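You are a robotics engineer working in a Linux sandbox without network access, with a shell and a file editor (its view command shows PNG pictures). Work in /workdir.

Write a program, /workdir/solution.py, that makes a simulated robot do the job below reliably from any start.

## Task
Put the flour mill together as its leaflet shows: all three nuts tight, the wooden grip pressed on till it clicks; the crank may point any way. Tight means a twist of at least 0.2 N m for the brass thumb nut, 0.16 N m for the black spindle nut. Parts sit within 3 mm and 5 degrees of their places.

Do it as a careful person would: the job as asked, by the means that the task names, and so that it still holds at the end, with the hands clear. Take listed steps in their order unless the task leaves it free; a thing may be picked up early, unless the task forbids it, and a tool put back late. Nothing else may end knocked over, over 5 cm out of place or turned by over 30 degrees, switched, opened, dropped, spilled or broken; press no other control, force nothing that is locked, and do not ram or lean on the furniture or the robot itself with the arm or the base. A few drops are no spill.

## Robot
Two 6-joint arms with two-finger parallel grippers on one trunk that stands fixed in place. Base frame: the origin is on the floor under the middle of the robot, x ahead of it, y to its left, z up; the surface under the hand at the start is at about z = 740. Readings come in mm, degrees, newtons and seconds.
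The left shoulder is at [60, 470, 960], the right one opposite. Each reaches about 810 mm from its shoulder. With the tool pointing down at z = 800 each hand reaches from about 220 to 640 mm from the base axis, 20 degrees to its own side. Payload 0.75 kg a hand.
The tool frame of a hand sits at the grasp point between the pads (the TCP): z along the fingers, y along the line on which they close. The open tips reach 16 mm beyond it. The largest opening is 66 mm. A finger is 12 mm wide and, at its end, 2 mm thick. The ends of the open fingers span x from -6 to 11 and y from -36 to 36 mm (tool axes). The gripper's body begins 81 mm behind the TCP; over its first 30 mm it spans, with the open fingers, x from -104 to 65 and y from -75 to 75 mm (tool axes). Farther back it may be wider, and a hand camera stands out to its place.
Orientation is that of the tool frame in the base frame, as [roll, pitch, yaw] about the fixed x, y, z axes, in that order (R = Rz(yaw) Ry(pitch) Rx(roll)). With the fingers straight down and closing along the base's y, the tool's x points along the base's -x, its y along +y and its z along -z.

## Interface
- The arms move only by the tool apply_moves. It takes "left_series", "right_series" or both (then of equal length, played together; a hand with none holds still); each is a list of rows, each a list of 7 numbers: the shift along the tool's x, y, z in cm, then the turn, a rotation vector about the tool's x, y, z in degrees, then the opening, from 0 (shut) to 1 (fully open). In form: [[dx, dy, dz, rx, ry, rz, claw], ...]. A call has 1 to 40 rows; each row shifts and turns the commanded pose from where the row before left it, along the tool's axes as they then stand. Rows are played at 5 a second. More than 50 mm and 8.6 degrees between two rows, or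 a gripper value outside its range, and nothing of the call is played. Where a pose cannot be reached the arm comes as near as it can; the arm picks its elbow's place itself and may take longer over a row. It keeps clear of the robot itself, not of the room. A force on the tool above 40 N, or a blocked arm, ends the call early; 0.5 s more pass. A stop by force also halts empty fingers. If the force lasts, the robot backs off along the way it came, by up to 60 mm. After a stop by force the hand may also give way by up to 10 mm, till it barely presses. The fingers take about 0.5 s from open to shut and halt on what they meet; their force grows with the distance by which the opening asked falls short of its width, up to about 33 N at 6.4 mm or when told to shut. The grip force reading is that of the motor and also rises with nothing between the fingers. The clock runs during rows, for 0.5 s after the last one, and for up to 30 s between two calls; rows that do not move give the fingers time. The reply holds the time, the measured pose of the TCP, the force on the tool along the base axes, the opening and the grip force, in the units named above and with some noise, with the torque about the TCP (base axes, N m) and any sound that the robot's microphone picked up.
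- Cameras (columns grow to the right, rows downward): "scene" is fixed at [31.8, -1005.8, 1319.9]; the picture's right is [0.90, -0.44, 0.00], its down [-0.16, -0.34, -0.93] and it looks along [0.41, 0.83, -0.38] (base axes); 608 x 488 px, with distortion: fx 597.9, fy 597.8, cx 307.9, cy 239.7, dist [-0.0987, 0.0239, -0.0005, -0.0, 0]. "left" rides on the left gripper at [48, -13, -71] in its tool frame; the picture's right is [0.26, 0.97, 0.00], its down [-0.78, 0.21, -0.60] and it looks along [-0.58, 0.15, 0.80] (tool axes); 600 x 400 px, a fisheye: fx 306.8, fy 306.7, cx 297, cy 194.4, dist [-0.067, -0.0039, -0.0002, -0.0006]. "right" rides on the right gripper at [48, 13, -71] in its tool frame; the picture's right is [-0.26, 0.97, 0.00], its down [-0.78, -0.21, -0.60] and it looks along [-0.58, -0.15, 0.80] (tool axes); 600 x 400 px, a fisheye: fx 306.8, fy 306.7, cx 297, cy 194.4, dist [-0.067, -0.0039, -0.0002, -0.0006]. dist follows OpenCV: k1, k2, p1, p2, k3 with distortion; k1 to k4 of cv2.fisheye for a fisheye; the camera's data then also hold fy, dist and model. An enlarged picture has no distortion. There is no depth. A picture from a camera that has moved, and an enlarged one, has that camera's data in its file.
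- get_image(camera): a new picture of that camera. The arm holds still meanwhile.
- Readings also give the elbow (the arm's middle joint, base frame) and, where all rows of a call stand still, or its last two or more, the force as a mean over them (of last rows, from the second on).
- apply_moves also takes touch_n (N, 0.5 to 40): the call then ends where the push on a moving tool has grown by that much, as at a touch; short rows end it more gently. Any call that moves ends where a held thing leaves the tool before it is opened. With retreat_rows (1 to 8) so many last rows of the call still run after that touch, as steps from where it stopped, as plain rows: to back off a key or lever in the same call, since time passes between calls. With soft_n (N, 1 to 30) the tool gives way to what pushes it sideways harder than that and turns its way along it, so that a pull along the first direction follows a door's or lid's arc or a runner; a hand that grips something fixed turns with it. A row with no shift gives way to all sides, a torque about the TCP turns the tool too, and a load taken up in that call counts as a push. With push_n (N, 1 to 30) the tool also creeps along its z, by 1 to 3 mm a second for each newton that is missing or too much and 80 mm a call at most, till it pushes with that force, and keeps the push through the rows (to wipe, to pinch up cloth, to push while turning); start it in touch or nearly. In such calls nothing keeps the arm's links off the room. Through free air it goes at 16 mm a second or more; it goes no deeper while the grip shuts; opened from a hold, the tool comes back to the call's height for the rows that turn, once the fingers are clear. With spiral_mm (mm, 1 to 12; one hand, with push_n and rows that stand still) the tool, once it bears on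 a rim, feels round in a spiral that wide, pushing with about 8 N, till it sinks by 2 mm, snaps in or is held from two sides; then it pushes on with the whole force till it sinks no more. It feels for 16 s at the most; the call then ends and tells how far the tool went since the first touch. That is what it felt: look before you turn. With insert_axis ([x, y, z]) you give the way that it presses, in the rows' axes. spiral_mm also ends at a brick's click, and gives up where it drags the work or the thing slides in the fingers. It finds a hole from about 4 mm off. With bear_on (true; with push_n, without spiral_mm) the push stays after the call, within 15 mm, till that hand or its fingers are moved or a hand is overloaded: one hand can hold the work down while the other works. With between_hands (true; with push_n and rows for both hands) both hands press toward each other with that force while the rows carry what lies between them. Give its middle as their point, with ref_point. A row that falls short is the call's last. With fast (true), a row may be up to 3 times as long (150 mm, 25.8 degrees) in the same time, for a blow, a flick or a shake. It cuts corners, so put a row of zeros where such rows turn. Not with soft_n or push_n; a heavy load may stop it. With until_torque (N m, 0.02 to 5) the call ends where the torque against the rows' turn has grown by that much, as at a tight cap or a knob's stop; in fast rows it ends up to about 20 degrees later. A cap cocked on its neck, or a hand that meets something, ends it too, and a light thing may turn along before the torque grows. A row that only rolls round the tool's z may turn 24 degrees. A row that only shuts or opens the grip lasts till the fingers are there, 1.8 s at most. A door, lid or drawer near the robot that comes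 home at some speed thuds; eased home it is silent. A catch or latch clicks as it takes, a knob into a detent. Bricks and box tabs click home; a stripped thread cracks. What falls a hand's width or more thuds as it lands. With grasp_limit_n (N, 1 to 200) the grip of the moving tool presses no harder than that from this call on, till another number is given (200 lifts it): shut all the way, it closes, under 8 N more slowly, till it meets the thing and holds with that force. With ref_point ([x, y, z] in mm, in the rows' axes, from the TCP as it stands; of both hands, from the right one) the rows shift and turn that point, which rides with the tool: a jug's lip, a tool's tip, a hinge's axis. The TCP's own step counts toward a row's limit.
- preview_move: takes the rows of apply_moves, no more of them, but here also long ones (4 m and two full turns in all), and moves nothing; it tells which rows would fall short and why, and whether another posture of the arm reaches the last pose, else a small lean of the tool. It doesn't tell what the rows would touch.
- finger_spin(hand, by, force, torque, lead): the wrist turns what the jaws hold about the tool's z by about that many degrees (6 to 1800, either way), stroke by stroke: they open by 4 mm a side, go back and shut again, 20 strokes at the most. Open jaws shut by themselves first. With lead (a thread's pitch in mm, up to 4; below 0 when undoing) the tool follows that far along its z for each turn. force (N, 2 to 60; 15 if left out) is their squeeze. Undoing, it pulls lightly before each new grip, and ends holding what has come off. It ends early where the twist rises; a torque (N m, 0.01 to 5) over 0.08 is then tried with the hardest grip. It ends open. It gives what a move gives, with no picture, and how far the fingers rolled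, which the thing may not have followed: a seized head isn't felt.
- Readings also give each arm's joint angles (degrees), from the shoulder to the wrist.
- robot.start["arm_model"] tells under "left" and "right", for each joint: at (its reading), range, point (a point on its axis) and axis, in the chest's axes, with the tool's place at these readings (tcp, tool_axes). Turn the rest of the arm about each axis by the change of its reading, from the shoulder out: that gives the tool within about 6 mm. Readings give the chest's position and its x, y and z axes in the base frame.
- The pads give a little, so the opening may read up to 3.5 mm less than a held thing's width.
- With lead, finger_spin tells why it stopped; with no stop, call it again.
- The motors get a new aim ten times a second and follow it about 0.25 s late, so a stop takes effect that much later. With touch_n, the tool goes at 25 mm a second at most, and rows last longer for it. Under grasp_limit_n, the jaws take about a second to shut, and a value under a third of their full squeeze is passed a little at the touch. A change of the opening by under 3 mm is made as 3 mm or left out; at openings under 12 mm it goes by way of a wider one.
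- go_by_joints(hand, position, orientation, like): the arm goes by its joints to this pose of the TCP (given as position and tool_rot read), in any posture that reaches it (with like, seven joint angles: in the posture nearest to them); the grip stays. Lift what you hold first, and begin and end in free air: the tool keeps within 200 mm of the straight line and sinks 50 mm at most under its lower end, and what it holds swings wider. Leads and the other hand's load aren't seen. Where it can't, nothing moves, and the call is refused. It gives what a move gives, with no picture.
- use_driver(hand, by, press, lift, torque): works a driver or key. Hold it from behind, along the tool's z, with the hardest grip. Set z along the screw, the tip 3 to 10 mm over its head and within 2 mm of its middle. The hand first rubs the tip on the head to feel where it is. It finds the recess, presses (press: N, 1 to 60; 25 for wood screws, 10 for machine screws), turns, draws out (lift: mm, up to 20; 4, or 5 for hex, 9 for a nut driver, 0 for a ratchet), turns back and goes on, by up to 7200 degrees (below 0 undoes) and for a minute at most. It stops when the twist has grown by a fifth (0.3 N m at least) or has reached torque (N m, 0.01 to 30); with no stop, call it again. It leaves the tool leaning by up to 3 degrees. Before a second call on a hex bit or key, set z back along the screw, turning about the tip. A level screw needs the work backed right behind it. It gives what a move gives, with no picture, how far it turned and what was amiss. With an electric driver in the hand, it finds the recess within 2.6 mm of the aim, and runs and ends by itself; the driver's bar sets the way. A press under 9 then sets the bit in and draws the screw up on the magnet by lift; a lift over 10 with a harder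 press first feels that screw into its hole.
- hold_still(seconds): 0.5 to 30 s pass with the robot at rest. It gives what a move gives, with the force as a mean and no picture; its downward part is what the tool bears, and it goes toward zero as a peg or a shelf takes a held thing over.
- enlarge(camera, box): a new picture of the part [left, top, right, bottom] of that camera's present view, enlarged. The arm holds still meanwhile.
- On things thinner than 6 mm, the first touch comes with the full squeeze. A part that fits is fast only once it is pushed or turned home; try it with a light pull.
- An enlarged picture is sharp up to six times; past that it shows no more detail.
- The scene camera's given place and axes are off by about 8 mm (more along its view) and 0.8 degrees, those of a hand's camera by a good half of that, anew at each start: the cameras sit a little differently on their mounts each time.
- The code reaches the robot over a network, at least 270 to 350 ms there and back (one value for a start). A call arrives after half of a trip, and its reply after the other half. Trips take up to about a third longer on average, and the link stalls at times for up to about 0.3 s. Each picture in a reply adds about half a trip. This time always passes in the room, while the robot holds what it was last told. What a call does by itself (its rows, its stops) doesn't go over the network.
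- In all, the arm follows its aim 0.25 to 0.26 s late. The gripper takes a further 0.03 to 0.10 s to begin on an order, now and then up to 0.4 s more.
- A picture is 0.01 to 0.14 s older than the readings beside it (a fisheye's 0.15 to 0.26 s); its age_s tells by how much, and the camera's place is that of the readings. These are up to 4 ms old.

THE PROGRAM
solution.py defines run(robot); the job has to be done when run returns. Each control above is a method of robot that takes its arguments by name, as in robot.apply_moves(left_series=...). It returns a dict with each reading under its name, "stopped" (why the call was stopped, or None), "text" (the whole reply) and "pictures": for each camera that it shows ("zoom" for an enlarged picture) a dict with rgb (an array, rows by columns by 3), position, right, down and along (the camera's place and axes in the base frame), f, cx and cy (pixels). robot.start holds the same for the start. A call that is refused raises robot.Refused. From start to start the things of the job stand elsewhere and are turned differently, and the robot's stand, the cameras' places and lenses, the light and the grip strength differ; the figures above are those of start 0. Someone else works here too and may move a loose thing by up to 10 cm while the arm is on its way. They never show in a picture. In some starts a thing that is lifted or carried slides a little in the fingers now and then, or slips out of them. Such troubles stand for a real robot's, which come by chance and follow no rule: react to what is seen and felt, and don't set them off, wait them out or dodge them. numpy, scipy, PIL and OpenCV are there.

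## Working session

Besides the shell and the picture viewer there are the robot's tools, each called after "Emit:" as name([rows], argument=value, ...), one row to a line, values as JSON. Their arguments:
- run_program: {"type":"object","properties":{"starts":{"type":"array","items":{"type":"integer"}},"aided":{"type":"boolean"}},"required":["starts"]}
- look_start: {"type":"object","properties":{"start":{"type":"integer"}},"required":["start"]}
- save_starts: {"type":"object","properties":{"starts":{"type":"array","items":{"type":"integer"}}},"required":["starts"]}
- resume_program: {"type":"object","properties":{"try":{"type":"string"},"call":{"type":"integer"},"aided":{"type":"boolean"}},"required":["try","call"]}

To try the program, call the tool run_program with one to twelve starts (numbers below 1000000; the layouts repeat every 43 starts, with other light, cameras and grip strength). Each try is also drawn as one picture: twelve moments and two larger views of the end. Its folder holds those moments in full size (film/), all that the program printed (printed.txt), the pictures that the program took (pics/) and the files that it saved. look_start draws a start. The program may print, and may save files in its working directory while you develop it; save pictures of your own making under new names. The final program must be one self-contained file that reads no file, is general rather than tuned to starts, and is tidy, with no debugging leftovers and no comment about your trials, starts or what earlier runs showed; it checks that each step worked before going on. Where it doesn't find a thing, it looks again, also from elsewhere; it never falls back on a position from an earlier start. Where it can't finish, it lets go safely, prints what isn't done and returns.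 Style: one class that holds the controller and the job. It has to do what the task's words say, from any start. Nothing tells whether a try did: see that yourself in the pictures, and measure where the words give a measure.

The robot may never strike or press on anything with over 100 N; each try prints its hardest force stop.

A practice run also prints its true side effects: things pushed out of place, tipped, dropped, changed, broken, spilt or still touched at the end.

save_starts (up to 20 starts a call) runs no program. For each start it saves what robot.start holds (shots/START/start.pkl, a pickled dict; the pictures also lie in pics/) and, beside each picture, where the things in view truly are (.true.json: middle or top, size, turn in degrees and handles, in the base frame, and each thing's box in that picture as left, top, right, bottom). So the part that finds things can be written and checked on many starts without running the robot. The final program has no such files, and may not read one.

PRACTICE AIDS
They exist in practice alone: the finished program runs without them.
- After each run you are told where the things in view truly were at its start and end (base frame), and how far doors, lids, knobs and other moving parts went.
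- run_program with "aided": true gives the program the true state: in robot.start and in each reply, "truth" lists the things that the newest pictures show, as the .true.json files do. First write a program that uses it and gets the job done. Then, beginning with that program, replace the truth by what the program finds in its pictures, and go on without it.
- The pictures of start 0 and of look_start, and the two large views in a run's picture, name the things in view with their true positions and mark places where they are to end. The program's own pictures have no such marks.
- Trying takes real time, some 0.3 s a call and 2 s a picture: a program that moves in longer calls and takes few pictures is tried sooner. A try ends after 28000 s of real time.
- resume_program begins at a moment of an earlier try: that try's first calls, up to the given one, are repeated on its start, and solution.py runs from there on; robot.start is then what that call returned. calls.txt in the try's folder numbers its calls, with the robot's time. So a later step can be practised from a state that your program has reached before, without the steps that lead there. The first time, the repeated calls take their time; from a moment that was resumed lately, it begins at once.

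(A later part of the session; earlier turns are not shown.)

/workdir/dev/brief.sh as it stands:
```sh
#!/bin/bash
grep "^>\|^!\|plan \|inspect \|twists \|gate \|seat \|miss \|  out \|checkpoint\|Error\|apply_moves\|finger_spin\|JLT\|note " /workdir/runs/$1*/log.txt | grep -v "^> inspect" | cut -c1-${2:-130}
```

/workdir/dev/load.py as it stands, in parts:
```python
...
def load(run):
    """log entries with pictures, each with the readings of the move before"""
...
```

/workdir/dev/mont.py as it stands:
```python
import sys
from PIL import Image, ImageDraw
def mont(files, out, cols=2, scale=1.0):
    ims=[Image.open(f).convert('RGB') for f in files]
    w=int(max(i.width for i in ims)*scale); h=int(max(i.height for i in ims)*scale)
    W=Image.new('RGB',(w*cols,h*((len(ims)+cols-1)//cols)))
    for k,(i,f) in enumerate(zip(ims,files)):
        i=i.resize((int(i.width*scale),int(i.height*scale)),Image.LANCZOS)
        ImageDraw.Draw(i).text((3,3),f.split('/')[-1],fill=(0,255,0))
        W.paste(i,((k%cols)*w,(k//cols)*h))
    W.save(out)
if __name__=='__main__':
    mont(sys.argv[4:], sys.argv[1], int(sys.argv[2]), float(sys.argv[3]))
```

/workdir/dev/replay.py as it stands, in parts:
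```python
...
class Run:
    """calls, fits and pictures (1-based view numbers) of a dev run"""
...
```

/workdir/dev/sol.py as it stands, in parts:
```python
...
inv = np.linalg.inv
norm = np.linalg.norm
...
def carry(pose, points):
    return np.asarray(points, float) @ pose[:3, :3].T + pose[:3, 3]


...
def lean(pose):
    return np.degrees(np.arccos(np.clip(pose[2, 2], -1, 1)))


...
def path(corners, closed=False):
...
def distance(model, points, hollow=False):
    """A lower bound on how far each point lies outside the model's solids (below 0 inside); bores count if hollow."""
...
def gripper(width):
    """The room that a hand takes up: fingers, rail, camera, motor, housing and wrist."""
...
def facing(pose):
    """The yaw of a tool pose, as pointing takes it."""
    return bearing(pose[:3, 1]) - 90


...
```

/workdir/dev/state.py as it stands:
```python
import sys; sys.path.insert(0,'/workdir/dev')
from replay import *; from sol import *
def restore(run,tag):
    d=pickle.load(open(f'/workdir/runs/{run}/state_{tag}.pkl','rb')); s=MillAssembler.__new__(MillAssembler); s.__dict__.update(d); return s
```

Emit:
run_program(starts=[0,1,3,4,5,6], aided=true)

```text
start 0: the program ran to its end; ended at 1933 s after 877 calls; force stops 0; side effects: none; picture: runs/039_start0/film.png
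truly, at the start (base frame, mm): red mill body middle [543.0, 32.0, 835.0], turned -117.0 degrees; flour drawer middle [500.0, -155.0, 767.0], turned -90.0 degrees; grey millstone middle [450.0, 210.0, 759.0], turned -90.0 degrees; brass bush middle [530.0, 340.0, 754.0], turned -90.0 degrees; drive shaft middle [665.0, 195.0, 798.0], turned -90.0 degrees; beige millstone middle [450.0, 320.0, 760.0], turned -90.0 degrees; wooden stone casing middle [560.0, 208.0, 771.0], turned -90.0 degrees; copper hopper middle [637.0, 322.0, 770.0], turned -90.0 degrees; black pillar middle [677.0, -180.0, 791.0], turned -90.0 degrees; black pillar middle [677.0, -280.0, 791.0], turned -90.0 degrees; red bridge bar middle [620.0, -230.0, 762.0], turned -90.0 degrees; mill crank middle [558.0, -278.0, 765.0], turned -90.0 degrees; brass thumb nut middle [500.0, -235.0, 757.0], turned -90.0 degrees; brass thumb nut middle [500.0, -305.0, 757.0], turned -90.0 degrees; black spindle nut middle [440.0, -235.0, 758.0], turned -90.0 degrees; wooden crank grip middle [440.0, -305.0, 770.0], turned -90.0 degrees
truly, at the end (base frame, mm): red mill body middle [306.0, 0.0, 835.0], turned -27.0 degrees; flour drawer middle [290.0, -28.0, 768.0], turned -27.0 degrees; grey millstone middle [305.0, 0.0, 804.0], turned -127.0 degrees; drive shaft middle [306.0, 0.0, 870.0], turned -159.0 degrees; beige millstone middle [306.0, 0.0, 823.0], turned -98.0 degrees; wooden stone casing middle [305.0, 0.0, 816.0], turned -91.0 degrees; copper hopper middle [305.0, 0.0, 854.0], turned -163.0 degrees; black pillar middle [249.0, 29.0, 836.0], turned -135.0 degrees; black pillar middle [362.0, -30.0, 836.0], turned 32.0 degrees; red bridge bar middle [305.0, 0.0, 881.0], turned 153.0 degrees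; mill crank middle [301.0, -37.0, 919.0], turned -99.0 degrees; brass thumb nut middle [363.0, -29.0, 892.0], turned -88.0 degrees; brass thumb nut middle [249.0, 29.0, 892.0], turned -43.0 degrees; black spindle nut middle [306.0, 0.0, 927.0], turned -96.0 degrees; wooden crank grip middle [295.0, -76.0, 934.0], turned -56.0 degrees; crank board middle [555.0, -230.0, 752.0], turned -90.0 degrees
all done

start 1: the program did not end by itself; ended at 76 s after 33 calls; force stops 0; side effects: none; picture: runs/039_start1/film.png
truly, at the start (base frame, mm): red mill body middle [535.0, 21.0, 835.0], turned -125.0 degrees; flour drawer middle [500.0, -155.0, 767.0], turned -90.0 degrees; grey millstone middle [443.0, 204.0, 759.0], turned -87.0 degrees; brass bush middle [516.0, 338.0, 754.0], turned -87.0 degrees; drive shaft middle [658.0, 201.0, 798.0], turned -87.0 degrees; beige millstone middle [437.0, 314.0, 760.0], turned -87.0 degrees; wooden stone casing middle [553.0, 208.0, 771.0], turned -87.0 degrees; copper hopper middle [624.0, 326.0, 770.0], turned -87.0 degrees; black pillar middle [677.0, -180.0, 791.0], turned -90.0 degrees; black pillar middle [677.0, -280.0, 791.0], turned -90.0 degrees; red bridge bar middle [620.0, -230.0, 762.0], turned -90.0 degrees; mill crank middle [558.0, -278.0, 765.0], turned -90.0 degrees; brass thumb nut middle [500.0, -235.0, 757.0], turned -90.0 degrees; brass thumb nut middle [500.0, -305.0, 757.0], turned -90.0 degrees; black spindle nut middle [440.0, -235.0, 758.0], turned -90.0 degrees; wooden crank grip middle [440.0, -305.0, 770.0], turned -90.0 degrees
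truly, at the end (base frame, mm): red mill body middle [535.0, 21.0, 835.0], turned -125.0 degrees; flour drawer middle [500.0, -155.0, 767.0], turned -90.0 degrees; grey millstone middle [443.0, 204.0, 759.0], turned -87.0 degrees; brass bush middle [516.0, 338.0, 754.0], turned -87.0 degrees; drive shaft middle [658.0, 201.0, 798.0], turned -87.0 degrees; beige millstone middle [437.0, 314.0, 760.0], turned -87.0 degrees; wooden stone casing middle [553.0, 208.0, 771.0], turned -87.0 degrees; copper hopper middle [624.0, 326.0, 770.0], turned -87.0 degrees; black pillar middle [677.0, -180.0, 791.0], turned -90.0 degrees; black pillar middle [677.0, -280.0, 791.0], turned -90.0 degrees; red bridge bar middle [620.0, -230.0, 762.0], turned -90.0 degrees; mill crank middle [558.0, -278.0, 765.0], turned -90.0 degrees; brass thumb nut middle [500.0, -235.0, 757.0], turned -90.0 degrees; brass thumb nut middle [500.0, -305.0, 757.0], turned -90.0 degrees; black spindle nut middle [440.0, -235.0, 758.0], turned -90.0 degrees; wooden crank grip middle [440.0, -305.0, 770.0], turned -90.0 degrees

start 3: the program ran to its end; ended at 1926 s after 895 calls; force stops 9, the hardest at 42 N; side effects: none; picture: runs/039_start3/film.png
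truly, at the start (base frame, mm): red mill body middle [513.0, 15.0, 835.0], turned -116.0 degrees; flour drawer middle [500.0, -155.0, 767.0], turned -90.0 degrees; grey millstone middle [443.0, 199.0, 759.0], turned -86.0 degrees; brass bush middle [513.0, 334.0, 754.0], turned -86.0 degrees; drive shaft middle [659.0, 200.0, 798.0], turned -86.0 degrees; beige millstone middle [435.0, 309.0, 760.0], turned -86.0 degrees; wooden stone casing middle [553.0, 205.0, 771.0], turned -86.0 degrees; copper hopper middle [621.0, 324.0, 770.0], turned -86.0 degrees; black pillar middle [677.0, -180.0, 791.0], turned -90.0 degrees; black pillar middle [677.0, -280.0, 791.0], turned -90.0 degrees; red bridge bar middle [620.0, -230.0, 762.0], turned -90.0 degrees; mill crank middle [558.0, -278.0, 765.0], turned -90.0 degrees; brass thumb nut middle [500.0, -235.0, 757.0], turned -90.0 degrees; brass thumb nut middle [500.0, -305.0, 757.0], turned -90.0 degrees; black spindle nut middle [440.0, -235.0, 758.0], turned -90.0 degrees; wooden crank grip middle [440.0, -305.0, 770.0], turned -90.0 degrees
truly, at the end (base frame, mm): red mill body middle [297.0, -5.0, 835.0], turned -27.0 degrees; flour drawer middle [282.0, -33.0, 768.0], turned -27.0 degrees; grey millstone middle [297.0, -5.0, 804.0], turned -105.0 degrees; drive shaft middle [297.0, -5.0, 870.0], turned -154.0 degrees; beige millstone middle [297.0, -4.0, 823.0], turned -94.0 degrees; wooden stone casing middle [297.0, -5.0, 816.0], turned -55.0 degrees; copper hopper middle [298.0, -6.0, 854.0], turned -120.0 degrees; black pillar middle [240.0, 24.0, 836.0], turned -40.0 degrees; black pillar middle [355.0, -35.0, 836.0], turned -50.0 degrees; red bridge bar middle [297.0, -5.0, 881.0], turned -27.0 degrees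; mill crank middle [559.0, -278.0, 765.0], turned -90.0 degrees; brass thumb nut middle [534.0, -256.0, 763.0], turned 129.0 degrees; brass thumb nut middle [240.0, 24.0, 892.0], turned -53.0 degrees; black spindle nut middle [440.0, -235.0, 758.0], turned -90.0 degrees; wooden crank grip middle [441.0, -305.0, 770.0], turned -90.0 degrees; crank board middle [555.0, -230.0, 752.0], turned -90.0 degrees
<run_path>.Setback: the thumb nut 2 does not show in the fingers

start 4: the program ran to its end; ended at 2410 s after 1091 calls; force stops 10, the hardest at 51 N; side effects: none; picture: runs/039_start4/film.png
truly, at the start (base frame, mm): red mill body middle [531.0, 34.0, 835.0], turned -98.0 degrees; flour drawer middle [500.0, -155.0, 767.0], turned -90.0 degrees; grey millstone middle [455.0, 205.0, 759.0], turned -90.0 degrees; brass bush middle [536.0, 335.0, 754.0], turned -90.0 degrees; drive shaft middle [670.0, 189.0, 798.0], turned -90.0 degrees; beige millstone middle [455.0, 315.0, 760.0], turned -90.0 degrees; wooden stone casing middle [565.0, 202.0, 771.0], turned -90.0 degrees; copper hopper middle [642.0, 316.0, 770.0], turned -90.0 degrees; black pillar middle [677.0, -180.0, 791.0], turned -90.0 degrees; black pillar middle [677.0, -280.0, 791.0], turned -90.0 degrees; red bridge bar middle [620.0, -230.0, 762.0], turned -90.0 degrees; mill crank middle [558.0, -278.0, 765.0], turned -90.0 degrees; brass thumb nut middle [500.0, -235.0, 757.0], turned -90.0 degrees; brass thumb nut middle [500.0, -305.0, 757.0], turned -90.0 degrees; black spindle nut middle [440.0, -235.0, 758.0], turned -90.0 degrees; wooden crank grip middle [440.0, -305.0, 770.0], turned -90.0 degrees
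truly, at the end (base frame, mm): red mill body middle [295.0, -4.0, 835.0], turned -22.0 degrees; flour drawer middle [283.0, -33.0, 768.0], turned -22.0 degrees; grey millstone middle [294.0, -4.0, 804.0], turned -123.0 degrees; drive shaft middle [295.0, -4.0, 870.0], turned -154.0 degrees; beige millstone middle [295.0, -4.0, 823.0], turned -93.0 degrees; wooden stone casing middle [295.0, -4.0, 816.0], turned -22.0 degrees; copper hopper middle [295.0, -5.0, 854.0], turned 177.0 degrees; black pillar middle [236.0, 19.0, 836.0], turned -134.0 degrees; black pillar middle [354.0, -28.0, 836.0], turned -55.0 degrees; red bridge bar middle [295.0, -5.0, 881.0], turned 158.0 degrees; mill crank middle [293.0, -41.0, 919.0], turned -94.0 degrees; brass thumb nut middle [354.0, -28.0, 892.0], turned 178.0 degrees; brass thumb nut middle [235.0, 20.0, 892.0], turned -120.0 degrees; black spindle nut middle [295.0, -4.0, 927.0], turned -116.0 degrees; wooden crank grip middle [290.0, -81.0, 933.0], turned -57.0 degrees
all done

start 5: the program ran to its end; ended at 1841 s after 791 calls; force stops 0; side effects: none; picture: runs/039_start5/film.png
truly, at the start (base frame, mm): red mill body middle [582.0, 10.0, 835.0], turned -69.0 degrees; flour drawer middle [500.0, -155.0, 767.0], turned -90.0 degrees; grey millstone middle [450.0, 210.0, 759.0], turned -90.0 degrees; brass bush middle [530.0, 340.0, 754.0], turned -90.0 degrees; drive shaft middle [665.0, 195.0, 798.0], turned -90.0 degrees; beige millstone middle [450.0, 320.0, 760.0], turned -90.0 degrees; wooden stone casing middle [560.0, 208.0, 771.0], turned -90.0 degrees; copper hopper middle [637.0, 322.0, 770.0], turned -90.0 degrees; black pillar middle [677.0, -180.0, 791.0], turned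 -90.0 degrees; black pillar middle [677.0, -280.0, 791.0], turned -90.0 degrees; red bridge bar middle [620.0, -230.0, 762.0], turned -90.0 degrees; mill crank middle [558.0, -278.0, 765.0], turned -90.0 degrees; brass thumb nut middle [500.0, -235.0, 757.0], turned -90.0 degrees; brass thumb nut middle [500.0, -305.0, 757.0], turned -90.0 degrees; black spindle nut middle [440.0, -235.0, 758.0], turned -90.0 degrees; wooden crank grip middle [440.0, -305.0, 770.0], turned -90.0 degrees
truly, at the end (base frame, mm): red mill body middle [297.0, -5.0, 835.0], turned -27.0 degrees; flour drawer middle [281.0, -34.0, 768.0], turned -27.0 degrees; grey millstone middle [296.0, -6.0, 804.0], turned -127.0 degrees; drive shaft middle [297.0, -4.0, 881.0], turned -128.0 degrees; beige millstone middle [296.0, -6.0, 823.0], turned -99.0 degrees; wooden stone casing middle [296.0, -7.0, 816.0], turned -42.0 degrees; copper hopper middle [295.0, -8.0, 854.0], turned -165.0 degrees; black pillar middle [354.0, -33.0, 836.0], turned -63.0 degrees; black pillar middle [240.0, 24.0, 836.0], turned -129.0 degrees; red bridge bar middle [293.0, -10.0, 924.0], turned 165.0 degrees; mill crank middle [558.0, -278.0, 765.0], turned -90.0 degrees; brass thumb nut middle [500.0, -235.0, 757.0], turned -90.0 degrees; brass thumb nut middle [500.0, -305.0, 757.0], turned -90.0 degrees; black spindle nut middle [440.0, -235.0, 758.0], turned -90.0 degrees; wooden crank grip middle [440.0, -305.0, 770.0], turned -90.0 degrees
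<run_path>.Setback: the bridge was not found

start 6: the program ran to its end; ended at 2096 s after 908 calls; force stops 0; side effects: none; picture: runs/039_start6/film.png
truly, at the start (base frame, mm): red mill body middle [580.0, 14.0, 835.0], turned -94.0 degrees; flour drawer middle [500.0, -155.0, 767.0], turned -90.0 degrees; grey millstone middle [434.0, 201.0, 759.0], turned -95.0 degrees; brass bush middle [524.0, 324.0, 754.0], turned -95.0 degrees; drive shaft middle [647.0, 168.0, 798.0], turned -95.0 degrees; beige millstone middle [443.0, 310.0, 760.0], turned -95.0 degrees; wooden stone casing middle [543.0, 190.0, 771.0], turned -95.0 degrees; copper hopper middle [629.0, 297.0, 770.0], turned -95.0 degrees; black pillar middle [677.0, -180.0, 791.0], turned -90.0 degrees; black pillar middle [677.0, -280.0, 791.0], turned -90.0 degrees; red bridge bar middle [620.0, -230.0, 762.0], turned -90.0 degrees; mill crank middle [558.0, -278.0, 765.0], turned -90.0 degrees; brass thumb nut middle [500.0, -235.0, 757.0], turned -90.0 degrees; brass thumb nut middle [500.0, -305.0, 757.0], turned -90.0 degrees; black spindle nut middle [440.0, -235.0, 758.0], turned -90.0 degrees; wooden crank grip middle [440.0, -305.0, 770.0], turned -90.0 degrees
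truly, at the end (base frame, mm): red mill body middle [295.0, -4.0, 835.0], turned -29.0 degrees; flour drawer middle [279.0, -32.0, 768.0], turned -29.0 degrees; grey millstone middle [296.0, -4.0, 804.0], turned -126.0 degrees; drive shaft middle [296.0, -4.0, 870.0], turned -163.0 degrees; beige millstone middle [296.0, -4.0, 823.0], turned -100.0 degrees; wooden stone casing middle [297.0, -4.0, 816.0], turned -103.0 degrees; copper hopper middle [297.0, -5.0, 854.0], turned -144.0 degrees; black pillar middle [240.0, 27.0, 836.0], turned -41.0 degrees; black pillar middle [352.0, -36.0, 836.0], turned -56.0 degrees; red bridge bar middle [296.0, -4.0, 881.0], turned -29.0 degrees; mill crank middle [287.0, -40.0, 919.0], turned -104.0 degrees; brass thumb nut middle [240.0, 27.0, 892.0], turned -74.0 degrees; brass thumb nut middle [351.0, -35.0, 892.0], turned -67.0 degrees; black spindle nut middle [295.0, -4.0, 927.0], turned -119.0 degrees; wooden crank grip middle [277.0, -79.0, 933.0], turned -62.0 degrees; millstone board middle [543.0, 252.0, 752.0], turned -95.0 degrees
all done
```

```bash
cd /workdir
cat runs/039_start1/printed.txt | tail; tail -5 runs/039_start1/log.txt | cut -c1-200; tail -3 runs/039_start1/calls.txt | cut -c1-200; ls runs/039_start1 | head -50 | tr '\n' ' '; for s in 0 3 4 5 6; do echo == $s; grep "^note\|^cpu\|apply_moves.*heard\|force on the tool passed" runs/039_start$s/log.txt | cut -c1-110; done; free -m
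```

```text
   #10 right to [ 369. -100.  979.] err [-0.9  2.9  2.7  0.3 -0.2  1. ] F [ 6.  7. -1.] w 66.0
   v007 left  body          ok  0.80 n 673 u1.3 [-0.5  0.9  0.8  0.  -0.1 -0.1] 0.2s
   #25 left  to [372. 320. 990.] err [ 0.9  0.1  1.1  0.1 -0.  -0.4] F [ 6. -3.  1.] w 66.0
   #25 right to [368. -99. 979.] err [ 0.5 -1.5  5.2  0.4 -0.6  0. ] F [1. 2. 3.] w 66.0
   v021 left  body          ok  0.79 n 114 u1.4 [ 0.7  1.2 -0.7  0.1  0.1  0.1] 0.1s
31 72.5 s enlarge
32 73.3 s enlarge
33 75.5 s enlarge
calls.txt film film.png log.txt pics printed.txt solution.py v001.jpg v002.jpg v003.jpg v004.jpg v005.jpg v006.jpg v007.jpg v008.jpg v009.jpg v010.jpg v011.jpg v012.jpg v013.jpg v014.jpg v015.jpg v016.jpg v017.jpg v018.jpg v019.jpg v020.jpg v021.jpg v022.jpg v023.jpg v024.jpg v025.jpg == 0
note missing []
   #867 apply_moves None heard: snap
cpu 414.073274499
== 3
note survey drawer [ 517. -155.  769.] off by 17
note missing []
   #309 apply_moves stopped in row 4 (left hand): the force on the tool passed its limit at 40 N (the readings
   #312 apply_moves stopped in row 7 (left hand): the force on the tool passed its limit at 42 N (the readings
   #325 apply_moves stopped in row 2 (left hand): the force on the tool passed its limit at 41 N (the readings
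   #338 apply_moves stopped in row 4 (left hand): the force on the tool passed its limit at 41 N (the readings
   #342 apply_moves stopped in row 3 (left hand): the force on the tool passed its limit at 40 N (the readings
   #354 apply_moves stopped in row 3 (left hand): the force on the tool passed its limit at 42 N (the readings
   #357 apply_moves stopped in row 7 (left hand): the force on the tool passed its limit at 40 N (the readings
note the casing does not go on
   #401 apply_moves stopped in row 4 (left hand): the force on the tool passed its limit at 40 N (the readings
note the casing slid in the fingers
   #449 apply_moves stopped in row 4 (left hand): the force on the tool passed its limit at 40 N (the readings
note the thumb nut 1 does not show in the fingers
   #798 apply_moves stopped in row 7 (right hand): the held thing left the tool; the commanded pose is now the
note the thumb nut 2 slipped out
note the thumb nut 2 is not where it was
note the thumb nut 2 does not show in the fingers
note the thumb nut 2 does not show in the fingers
note the thumb nut 2 does not show in the fingers
cpu 456.849863228
== 4
note missing []
   #294 apply_moves stopped in row 7 (left hand): the force on the tool passed its limit at 40 N (the readings
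   #306 apply_moves stopped in row 4 (left hand): the force on the tool passed its limit at 40 N (the readings
   #320 apply_moves stopped in row 4 (left hand): the force on the tool passed its limit at 41 N (the readings
note the casing does not go on
   #376 apply_moves stopped in row 6 (left hand): the force on the tool passed its limit at 43 N (the readings
   #388 apply_moves stopped in row 2 (left hand): the force on the tool passed its limit at 45 N (the readings
   #391 apply_moves stopped in row 6 (left hand): the force on the tool passed its limit at 40 N (the readings
   #403 apply_moves stopped in row 3 (left hand): the force on the tool passed its limit at 51 N (the readings
   #406 apply_moves stopped in row 8 (left hand): the force on the tool passed its limit at 40 N (the readings
   #417 apply_moves stopped in row 5 (left hand): the force on the tool passed its limit at 40 N (the readings
   #421 apply_moves stopped in row 4 (left hand): the force on the tool passed its limit at 42 N (the readings
note the casing does not go on
note the crank slipped out
   #1081 apply_moves None heard: snap
cpu 463.469868616
== 5
note survey drawer [ 518. -150.  768.] off by 18
note missing []
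note the bridge is not in its place
note the bridge is not where it was
note the bridge was not found
note the bridge is not where it was
note the bridge was not found
cpu 619.834487929
== 6
note survey drawer [ 520. -149.  767.] off by 21
note survey pillar 1 [ 690. -172.  790.] off by 15
note survey pillar 2 [ 689. -272.  790.] off by 14
note survey thumb nut 2 [ 515. -301.  752.] off by 16
note missing []
note the hopper slid in the fingers
   #898 apply_moves None heard: snap
cpu 435.193151842
               total        used        free      shared  buff/cache   available
Mem:            3984         371        2919          13         928        3613
Swap:              0           0           0
```

```bash
cd /workdir && dmesg 2>/dev/null | tail -3; cat /sys/fs/cgroup/memory.events 2>/dev/null; for s in 0 5 6 3; do echo == $s; dev/brief.sh 039_start$s 120 | sed -n '/checkpoint beige/,/checkpoint casing/p' | grep -v "apply_moves" | head -$([ $s = 3 ] && echo 44 || echo 20); done
```

```text
== 0
checkpoint beige stone call 286
> grasp #286 t674 casing
   plan casing left cost 39.2 tilt 55 swing 30 place 17.5 [250  16] 2.8s
> place #296 t706 casing left
> pass_gate #298 t714 casing left 134
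   miss [-1.41  0.55] [-0.48  0.28 -1.41 -0.08  0.06  0.07]
   gate 134 lag 126.3
> pass_gate #306 t725 casing left 38
   miss [-0.89  0.4 ] [ 0.11  0.39 -0.89 -0.   -0.02  0.18]
   gate 38 lag 31.2
   out 25.263717403153276
   inspect casing [ 0.77  0.71  0.52  0.21  0.17  0.09  0.06  0.02 -0.01 -0.02 -0.03 -0.    0.02]
   seat casing [-0.55 -0.13  0.05] lean 0.3 yaw -60.0
checkpoint casing call 323
== 5
checkpoint beige stone call 254
> grasp #254 t659 casing
   plan casing left cost 39.1 tilt 55 swing -22 place 17.7 [300  16] 2.8s
> place #264 t692 casing left
> pass_gate #266 t701 casing left 134
   miss [-0.26  0.67] [-0.67 -0.06 -0.26 -0.05  0.08  0.06]
   gate 134 lag 127.3
> pass_gate #278 t721 casing left 38
   miss [0.31 0.71] [-0.47  0.53  0.31  0.18  0.04  0.15]
   v130 left  casing        JLT 0.80 n 477 u0.7 [ 0.6  0.   0.  -0.1 -0.2  2.9] 0.5s
   gate 38 lag 30.7
   out 21.866825256399274
   inspect casing [ 0.72  0.69  0.52  0.2   0.15  0.11  0.08  0.04  0.01 -0.   -0.01 -0.01]
   seat casing [ 0.66 -1.33  0.32] lean 0.4 yaw -10.0
checkpoint casing call 299
== 6
checkpoint beige stone call 260
> grasp #260 t654 casing
   plan casing left cost 38.5 tilt 55 swing 31 place 16.7 [190  16] 2.9s
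> place #270 t685 casing left
> pass_gate #272 t694 casing left 134
   miss [-0.49  0.45] [ 0.05  0.45 -0.49  0.02  0.01  0.03]
   gate 134 lag 125.8
> pass_gate #280 t707 casing left 38
   miss [-0.25  0.35] [ 0.34  0.08 -0.25 -0.05  0.01 -0.13]
   gate 38 lag 30.1
   out 26.354300157513208
   inspect casing [ 0.73  0.67  0.5   0.2   0.16  0.09  0.04 -0.   -0.   -0.    0.02  0.04  0.06]
   seat casing [ 1.16 -0.53  0.13] lean 0.4 yaw -70.0
checkpoint casing call 297
== 3
checkpoint beige stone call 279
> grasp #279 t657 casing
   plan casing left cost 40.0 tilt 55 swing 28 place 18.4 [210  16] 2.9s
> place #289 t688 casing left
> pass_gate #291 t696 casing left 134
   v132 left  casing        JLT 0.81 n 514 u1.4 [ 0.5  0.2 -0.2  0.2 -0.2 -5.8] 0.5s
   miss [-1.    0.39] [-0.38 -0.1  -1.    0.3   0.21 -0.36]
   gate 134 lag 128.5
> pass_gate #300 t709 casing left 38
   miss [10.9   2.96] [ 1.15 -2.72 10.91  0.2  -0.71 -1.19]
   v141 left  casing        JLT 0.81 n 493 u0.4 [ 0.5  0.  -0.   0.1 -0.2  1.5] 0.5s
   gate 38 lag 52.1
   gate 38 lag 50.9
   miss [10.98  4.86] [-1.35 -4.67 10.98 -0.18 -0.87 -1.07]
   v147 left  casing        JLT 0.81 n 500 u1.4 [ 0.5 -0.1 -0.   0.2 -0.2 -5.6] 0.5s
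   gate 38 lag 52.6
   gate 38 lag 51.4
   miss [10.1   3.17] [ 3.08 -0.65 10.1   0.36 -0.61 -0.7 ]
   v153 left  casing        JLT 0.82 n 484 u1.4 [ 0.6  0.  -0.   0.1 -0.1 -5.7] 0.5s
   gate 38 lag 51.3
   gate 38 lag 51.2
   miss [10.05  5.35] [ 5.3   0.6  10.06  0.33 -0.65 -0.54]
   v159 left  casing        JLT 0.82 n 484 u1.3 [ 0.5  0.1 -0.   0.2 -0.1 -5.4] 0.5s
   gate 38 lag 51.3
   v160 left  casing        JLT 0.85 n 483 u1.1 [ 5.4  2.8 -1.   3.4 -5.1  0.7] 0.5s
   gate 38 lag 56.5
! Setback in pass_gate the casing does not go on
! Setback in place the casing does not go on
note the casing does not go on
> set_down #361 t827 left
> grasp #367 t844 casing
   plan casing left cost 38.5 tilt 55 swing 28 place 16.9 [210  16] 3.0s
> place #376 t862 casing left
> pass_gate #378 t870 casing left 134
   v165 left  casing        JLT 0.87 n 513 u1.0 [ 2.8  0.4 -0.5  0.7 -2.3 -3.9] 0.6s
   miss [-1.17  1.43] [-1.2  -0.78 -1.18  0.25  0.11 -0.44]
   gate 134 lag 128.1
> pass_gate #390 t889 casing left 38
   miss [7.15 1.71] [ 0.49 -1.64  7.15 -0.16 -0.41 -0.46]
   gate 38 lag 48.5
   v175 left  casing        JLT 0.87 n 494 u1.5 [ 0.7 -0.6  0.3 -0.8 -0.5 -5.4] 0.6s
   gate 38 lag 38.9
   v176 left  casing        JLT 0.84 n 493 u1.1 [ 0.4 -0.9  0.6 -1.3 -0.4 -2. ] 0.6s
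! Setback in pass_gate the casing slid in the fingers
```

```bash
cd /workdir && sed -n '/> pass_gate #300/,/> set_down #361/p' runs/039_start3/log.txt | grep -v hidden | head -48 | cut -c1-175; python3 dev/mont.py /tmp/m.jpg 3 0.85 runs/039_start3/v13{4,5,6,7,9}.jpg runs/039_start3/v140.jpg
```

```text
> pass_gate #300 t709 casing left 38
   #301 left  to [290.  28. 890.] err [ 0.3 -0.1  2.3 -0.5 -0.2  0.4] F [-0. -1.  4.] w 11.7
   v137 left  casing        ok  0.82 n 449 u1.0 [ 0.   0.1 -0.   0.1 -0.1 -0. ] 0.1s
   v137 left  body          ok  0.82 n 300 u2.8 [-0.2  1.8 -0.2  0.1 -0.   0. ] 0.2s
   v137 left  grey stone    ok  0.87 n  29 u4.7 [ 0.  -0.5  0.2 -0.1 -0.1 -0.2] 0.0s
   v137 left  beige stone   REJ 0.40 n  61 u2.0 [ 0.  -0.2  0.  -0.1 -0.  -0.2] 0.0s
   v138 right casing        ok  0.87 n 512 u3.0 [-0.1  0.9 -0.3  0.  -0.   0.1] 0.2s
   v138 right body          ok  0.84 n 314 u2.9 [ 0.  -0.1  0.3  0.1 -0.  -0.1] 0.1s
   v138 right grey stone    ok  0.74 n 106 u2.8 [ 0.1  0.   0.1 -0.1  0.   0. ] 0.1s
   v138 right shaft         ok  0.84 n 115 u6.8 [ 0.2 -0.2  0.   0.1  0.2 -0.1] 0.1s
   v138 right beige stone   REJ 0.41 n 186 u2.9 [ 0.1  0.1  0.2 -0.  -0.1 -0.1] 0.1s
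   #304 left  to [290.  29. 883.] err [ 1.6 -2.5  9.2 -0.1 -0.9 -0.7] F [-3. -3. 15.] w 11.7
   v139 left  casing        ok  0.80 n 440 u0.7 [ 0.1  0.   0.   0.1 -0.   0. ] 0.1s
   v139 left  body          ok  0.80 n 305 u1.1 [ 0.2  0.  -0.2  0.   0.  -0. ] 0.1s
   v139 left  grey stone    ok  0.86 n  26 u2.7 [-0.  -0.3  0.1 -0.  -0.  -0.1] 0.0s
   v139 left  beige stone   REJ 0.45 n  64 u1.7 [-0.  -0.2 -0.  -0.1 -0.  -0.1] 0.0s
   v140 right casing        ok  0.88 n 519 u1.6 [-0.1  0.3 -0.2 -0.   0.   0. ] 0.2s
   v140 right body          ok  0.83 n 332 u2.7 [-0.  -0.2  0.2  0.  -0.  -0.1] 0.1s
   v140 right grey stone    ok  0.72 n 110 u2.6 [ 0.1 -0.   0.1 -0.1  0.   0. ] 0.1s
   v140 right shaft         ok  0.83 n 121 u4.1 [ 0.1 -0.1  0.1  0.   0.1 -0. ] 0.1s
   v140 right beige stone   REJ 0.45 n 182 u3.1 [ 0.1  0.1  0.2 -0.1 -0.1 -0.2] 0.1s
   #307 left  to [290.  29. 881.] err [ 1.4 -2.6 11.  -0.2 -0.5 -0.9] F [-4.  1. 25.] w 11.7
   #308 left  to [290.  29. 881.] err [ 1.5 -2.6 11.  -0.2 -0.5 -0.9] F [-4.  2. 34.] w 11.7
   #309 apply_moves stopped in row 4 (left hand): the force on the tool passed its limit at 40 N (the readings are from after the stop); the commanded pose is now the measured
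   #309 left  to [290.  29. 881.] err [ 1.  -2.5 11.  -0.2 -0.4 -0.8] F [ 0.  2. -1.] w 11.7
   #310 left  to [290.  29. 881.] err [ 1.1 -2.7 10.9  0.1 -0.7 -1.2] F [-3.  3. 18.] w 11.7
   #311 left  to [290.  29. 881.] err [ 1.2 -2.6 10.9  0.2 -0.7 -1.2] F [-2. 10. 24.] w 11.7
   miss [10.9   2.96] [ 1.15 -2.72 10.91  0.2  -0.71 -1.19]
   #312 apply_moves stopped in row 7 (left hand): the force on the tool passed its limit at 42 N (the readings are from after the stop); the commanded pose is now the measured
   #312 left  to [290.  29. 871.] err [ 0.9 -2.7 21.   0.3 -0.8 -1.1] F [-0.  4. -0.] w 11.7 strain [0. 0. 0. 0. 0. 0.]
   v141 left  casing        JLT 0.81 n 493 u0.4 [ 0.5  0.  -0.   0.1 -0.2  1.5] 0.5s
   gate 38 lag 52.1
   #314 left  to [291.  29. 892.] err [-0.4 -1.1 -0.8 -0.  -0.2 -0.5] F [ 1. -9. -2.] w 11.5
   #315 left  to [291.  29. 887.] err [ 1.2  0.3  4.1  0.1 -0.2 -0.2] F [-2. 10.  6.] w 11.5 strain [ 0.1  0.4 -0.1  0.2  0.   0.4]
   v142 left  casing        ok  0.80 n 483 u2.0 [ 0.1  0.  -0.  -0.  -0.1  5.3] 0.1s
   gate 38 lag 50.9
   v143 left  casing        ok  0.81 n 442 u0.5 [-0. -0.  0.  0. -0. -0.] 0.1s
   v143 left  body          ok  0.79 n 303 u1.4 [ 0.1  0.5 -0.1  0.  -0.  -0. ] 0.2s
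   v143 left  grey stone    ok  0.89 n  28 u1.6 [-0.  -0.2  0.1 -0.  -0.  -0.1] 0.0s
   v143 left  shaft         ok  0.70 n  13 u3.7 [-0.3 -0.3  0.   0.1 -0.1 -0. ] 0.0s
   v143 left  beige stone   ok  0.51 n  55 u1.0 [-0.  -0.  -0.1 -0.  -0.  -0. ] 0.0s
   v144 right casing        ok  0.88 n 519 u2.3 [-0.3  0.2 -0.5  0.  -0.   0. ] 0.2s
   v144 right body          ok  0.84 n 319 u4.7 [ 0.4 -0.1  0.2  0.1 -0.1 -0.1] 0.1s
   v144 right grey stone    ok  0.77 n 100 u3.1 [ 0.2 -0.   0.1 -0.  -0.   0. ] 0.1s
   v144 right shaft         ok  0.80 n 165 u3.9 [ 0.1 -0.1  0.2 -0.   0.1  0. ] 0.1s
   v144 right beige stone   REJ 0.32 n 188 u2.3 [ 0.1  0.   0.1 -0.1 -0.1 -0.2] 0.1s
   #319 left  to [293.  30. 883.] err [-1.7 -4.4  8.6 -1.6 -0.3 -0.7] F [  0. -12.   4.] w 11.5
   v145 left  casing        ok  0.81 n 421 u0.8 [ 0.1  0.   0.  -0.  -0.   0. ] 0.1s
```

View /tmp/m.jpg

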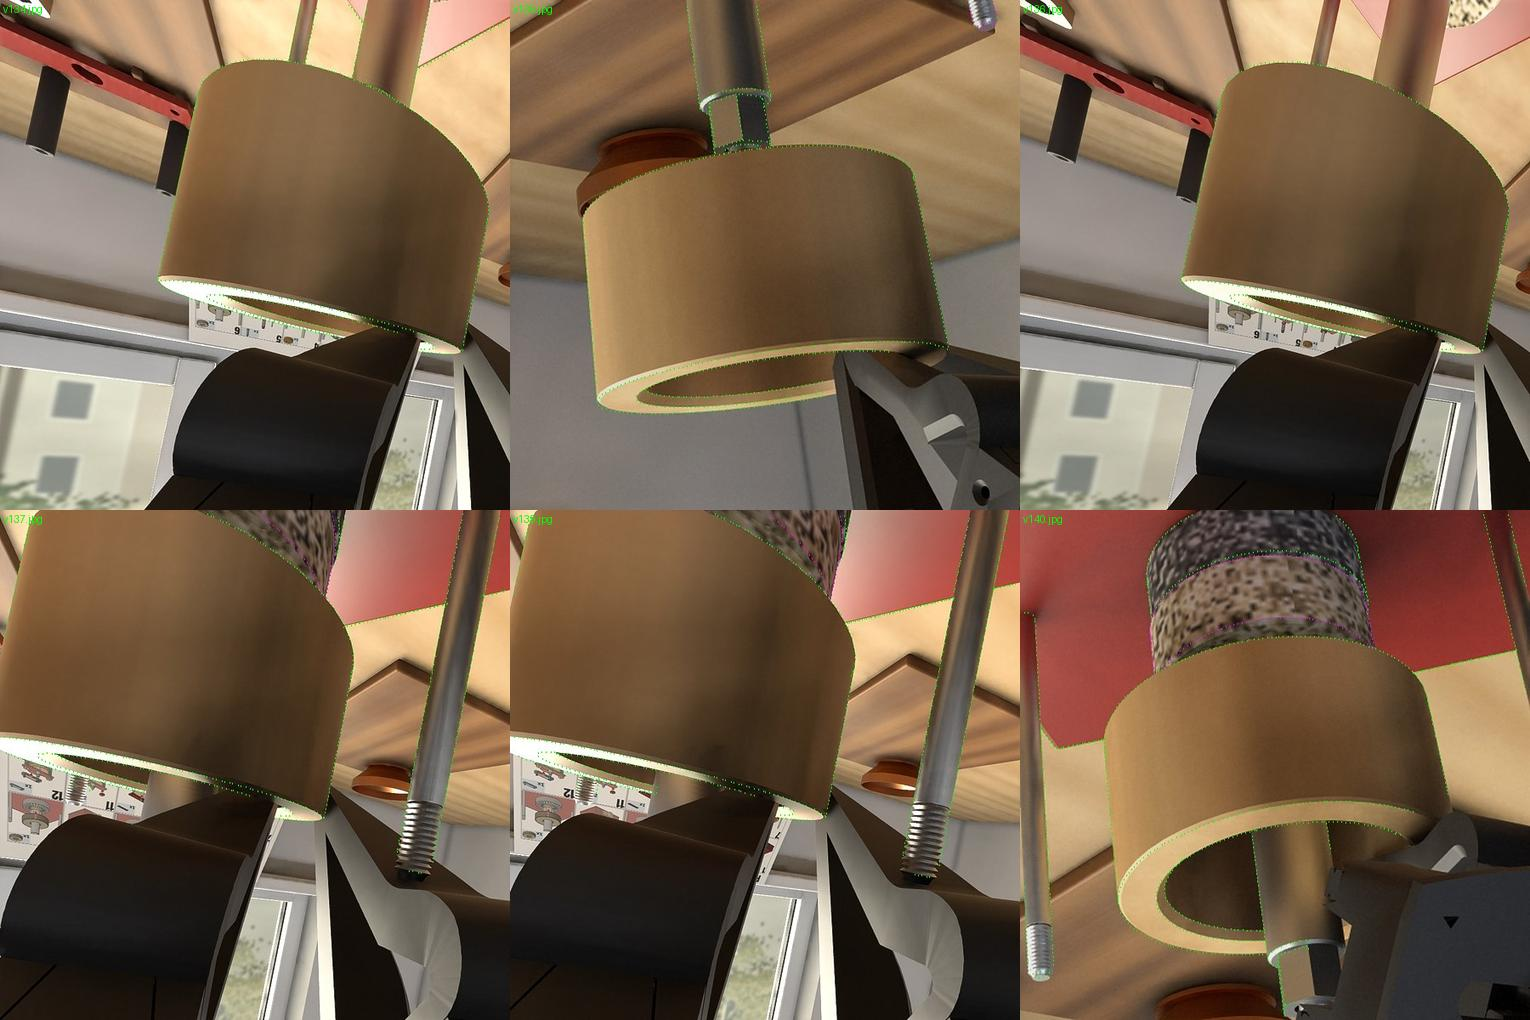

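```bash
cd /workdir && cat > /tmp/t3.py <<'EOF'
import sys; sys.path.insert(0,'/workdir/dev')
from state import *
for st in (0,5,6,3,4):
    R=Run(f'039_start{st}'); seen=set()
    for f in R.fits:
        w=f['world']
        if f['name']=='casing' and f['widths']['left']<15 and 'body' in w:
            B=inv(w['body']); c=B@w['casing']; T=B@w['left']; out=c[2,3]-56
            if norm(c[:2,3])<8 and out<58:
                tips=carry(inv(T),[(0,64,158),(0,-64,158),(0,0,190),(0,0,179)])
                key=(round(facing(T)/10),round(out/6))
                if key in seen: continue
                seen.add(key)
                m=gripper(12); rods=np.array([(0,y,z) for y in (64,-64) for z in range(60,159,2)])
                sh=np.array([(0,0,z) for z in range(90,191,2)])
                print(st,f['view'],'out %.0f facing %.0f tilt %.0f'%(out,facing(T),180-lean(T)),'tcp',T[:3,3].round(),'tips in tool',tips[np.argmin(norm(tips[:2],axis=1))].round(),'rod room %.1f shaft %.1f'%(distance(m,carry(inv(T),rods)).min()-3,distance(m,carry(inv(T),sh)).min()-9))
EOF
timeout 300 python3 /tmp/t3.py
```

```text
0 140 out 50 facing -51 tilt 51 tcp [ 24.  23. 151.] tips in tool [ 24.   7. -41.] rod room 1.2 shaft -0.0
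0 142 out 40 facing -53 tilt 51 tcp [ 25.  22. 141.] tips in tool [ 17.   5. -48.] rod room 2.6 shaft 0.1
0 144 out 31 facing -53 tilt 51 tcp [ 25.  23. 132.] tips in tool [ 10.   5. -54.] rod room 3.0 shaft -0.1
0 151 out 0 facing -120 tilt 0 tcp [ 38. -27. 252.] tips in tool [-52. -14.  94.] rod room 74.9 shaft 39.7
5 126 out 52 facing -53 tilt 50 tcp [ 25.  23. 153.] tips in tool [ 27.   5. -40.] rod room 3.4 shaft -0.3
5 128 out 43 facing -53 tilt 49 tcp [ 25.  22. 144.] tips in tool [ 21.   5. -46.] rod room 3.2 shaft -0.8
5 130 out 30 facing -53 tilt 49 tcp [ 24.  22. 131.] tips in tool [ 11.   6. -54.] rod room 2.4 shaft -1.0
5 137 out 0 facing -122 tilt 0 tcp [ 37. -27. 252.] tips in tool [-52. -12.  93.] rod room 74.5 shaft 38.9
6 135 out 49 facing -59 tilt 50 tcp [ 28.  19. 150.] tips in tool [ 28.  -1. -45.] rod room 7.9 shaft -0.6
6 137 out 42 facing -59 tilt 49 tcp [ 28.  19. 143.] tips in tool [ 23.  -1. -50.] rod room 8.0 shaft -0.9
6 139 out 30 facing -59 tilt 50 tcp [ 27.  21. 131.] tips in tool [ 12.  -1. -56.] rod room 7.5 shaft 0.6
6 157 out 0 facing -130 tilt 0 tcp [-42.  32. 251.] tips in tool [51. 11. 93.] rod room 74.3 shaft 45.1
3 137 out 52 facing -43 tilt 53 tcp [ 21.  27. 153.] tips in tool [ 20.  14. -35.] rod room -5.4 shaft 0.5
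3 142 out 51 facing -45 tilt 53 tcp [ 22.  25. 152.] tips in tool [ 21.  12. -38.] rod room -4.2 shaft 0.2
3 145 out 52 facing -50 tilt 53 tcp [ 19.  23. 152.] tips in tool [ 22.  11. -38.] rod room -3.5 shaft 0.1
3 153 out 51 facing -45 tilt 53 tcp [ 22.  24. 152.] tips in tool [ 22.  13. -38.] rod room -4.6 shaft -1.2
3 175 out 39 facing -47 tilt 48 tcp [ 24.  27. 141.] tips in tool [ 16.   8. -43.] rod room -0.6 shaft 0.4
3 189 out 43 facing -45 tilt 45 tcp [ 22.  28. 146.] tips in tool [ 20.  10. -37.] rod room -2.5 shaft -0.2
3 191 out 43 facing -45 tilt 46 tcp [ 22.  28. 147.] tips in tool [ 21.  10. -37.] rod room -2.9 shaft -0.4
3 204 out 35 facing -44 tilt 44 tcp [ 22.  31. 137.] tips in tool [ 13.   9. -42.] rod room -1.9 shaft 0.5
3 216 out 0 facing -130 tilt 0 tcp [-41.  27. 247.] tips in tool [55.  7. 89.] rod room 69.8 shaft 41.8
4 135 out 51 facing -47 tilt 51 tcp [ 23.  24. 151.] tips in tool [ 23.  10. -39.] rod room -2.2 shaft -0.5
4 146 out 49 facing -44 tilt 50 tcp [ 20.  25. 149.] tips in tool [ 20.  14. -38.] rod room -6.3 shaft -1.2
4 152 out 36 facing -43 tilt 50 tcp [ 24.  29. 136.] tips in tool [ 10.   9. -46.] rod room -1.6 shaft 1.4
4 153 out 38 facing -47 tilt 49 tcp [ 25.  27. 140.] tips in tool [ 16.   8. -45.] rod room -0.2 shaft -0.5
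4 158 out 40 facing -45 tilt 46 tcp [ 17.  25. 143.] tips in tool [ 17.  16. -39.] rod room -8.4 shaft -2.7
4 173 out 51 facing -46 tilt 53 tcp [ 21.  25. 152.] tips in tool [ 21.  12. -37.] rod room -4.7 shaft 0.2
4 191 out 50 facing -34 tilt 51 tcp [ 20.  25. 152.] tips in tool [ 20.  21. -33.] rod room -5.6 shaft -4.1
4 213 out 0 facing -130 tilt 1 tcp [ 35. -31. 254.] tips in tool [-47.  -6.  96.] rod room 77.2 shaft 40.5
```

```bash
cd /workdir && cat > /tmp/hist.py <<'EOF'
import sys,pickle
c,f=pickle.load(open(f'/workdir/runs/{sys.argv[1]}/tap.pkl','rb')); prev={}
lo,hi=int(sys.argv[2]),int(sys.argv[3])
for k,(n,kw,r) in enumerate(c):
    cnt={}
    for t in r.get('truth',[]):
        if any(a in t['name'] for a in sys.argv[4:]):
            i=cnt[t['name']]=cnt.get(t['name'],0)+1
            d=(t['centre'],t['yaw'],t.get('tilt'),t['foot_top_z'])
            seen=prev.setdefault(t['name'],[])
            if d not in seen[-3:]:
                seen.append(d)
                if lo<=k<=hi: print(k,'t%.0f'%r.get('t',0),t['name'],*d)
EOF
python3 /tmp/hist.py 039_start5 225 420 shaft | head -30; grep -n "^> \|checkpoint" runs/039_start5/log.txt | sed -n '/beige/,/pillar 1/p' | cut -c1-70 | head -24
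```

```text
249 t651 drive shaft [296.0, -6.0, 870.0] -162.0 0 [822.0, 918.0]
294 t753 drive shaft [297.0, -5.0, 870.0] -161.0 0 [822.0, 918.0]
330:> grasp #225 t590 beige stone
342:> place #234 t616 beige stone left
345:> pass_gate #236 t624 beige stone left 105
381:> inspect #252 t659 beige stone 35.15028084384243
389:checkpoint beige stone call 254
390:> grasp #254 t659 casing
403:> place #264 t692 casing left
406:> pass_gate #266 t701 casing left 134
441:> pass_gate #278 t721 casing left 38
484:> inspect #297 t763 casing 25.866825256399274
492:checkpoint casing call 299
493:> grasp #299 t763 hopper
507:> place #310 t791 hopper left
510:> pass_gate #312 t800 hopper left 95
547:> pass_gate #322 t815 hopper left 6
597:> inspect #341 t855 hopper 4.575173535205492
605:checkpoint hopper call 343
606:> grasp #343 t855 pillar 1
```

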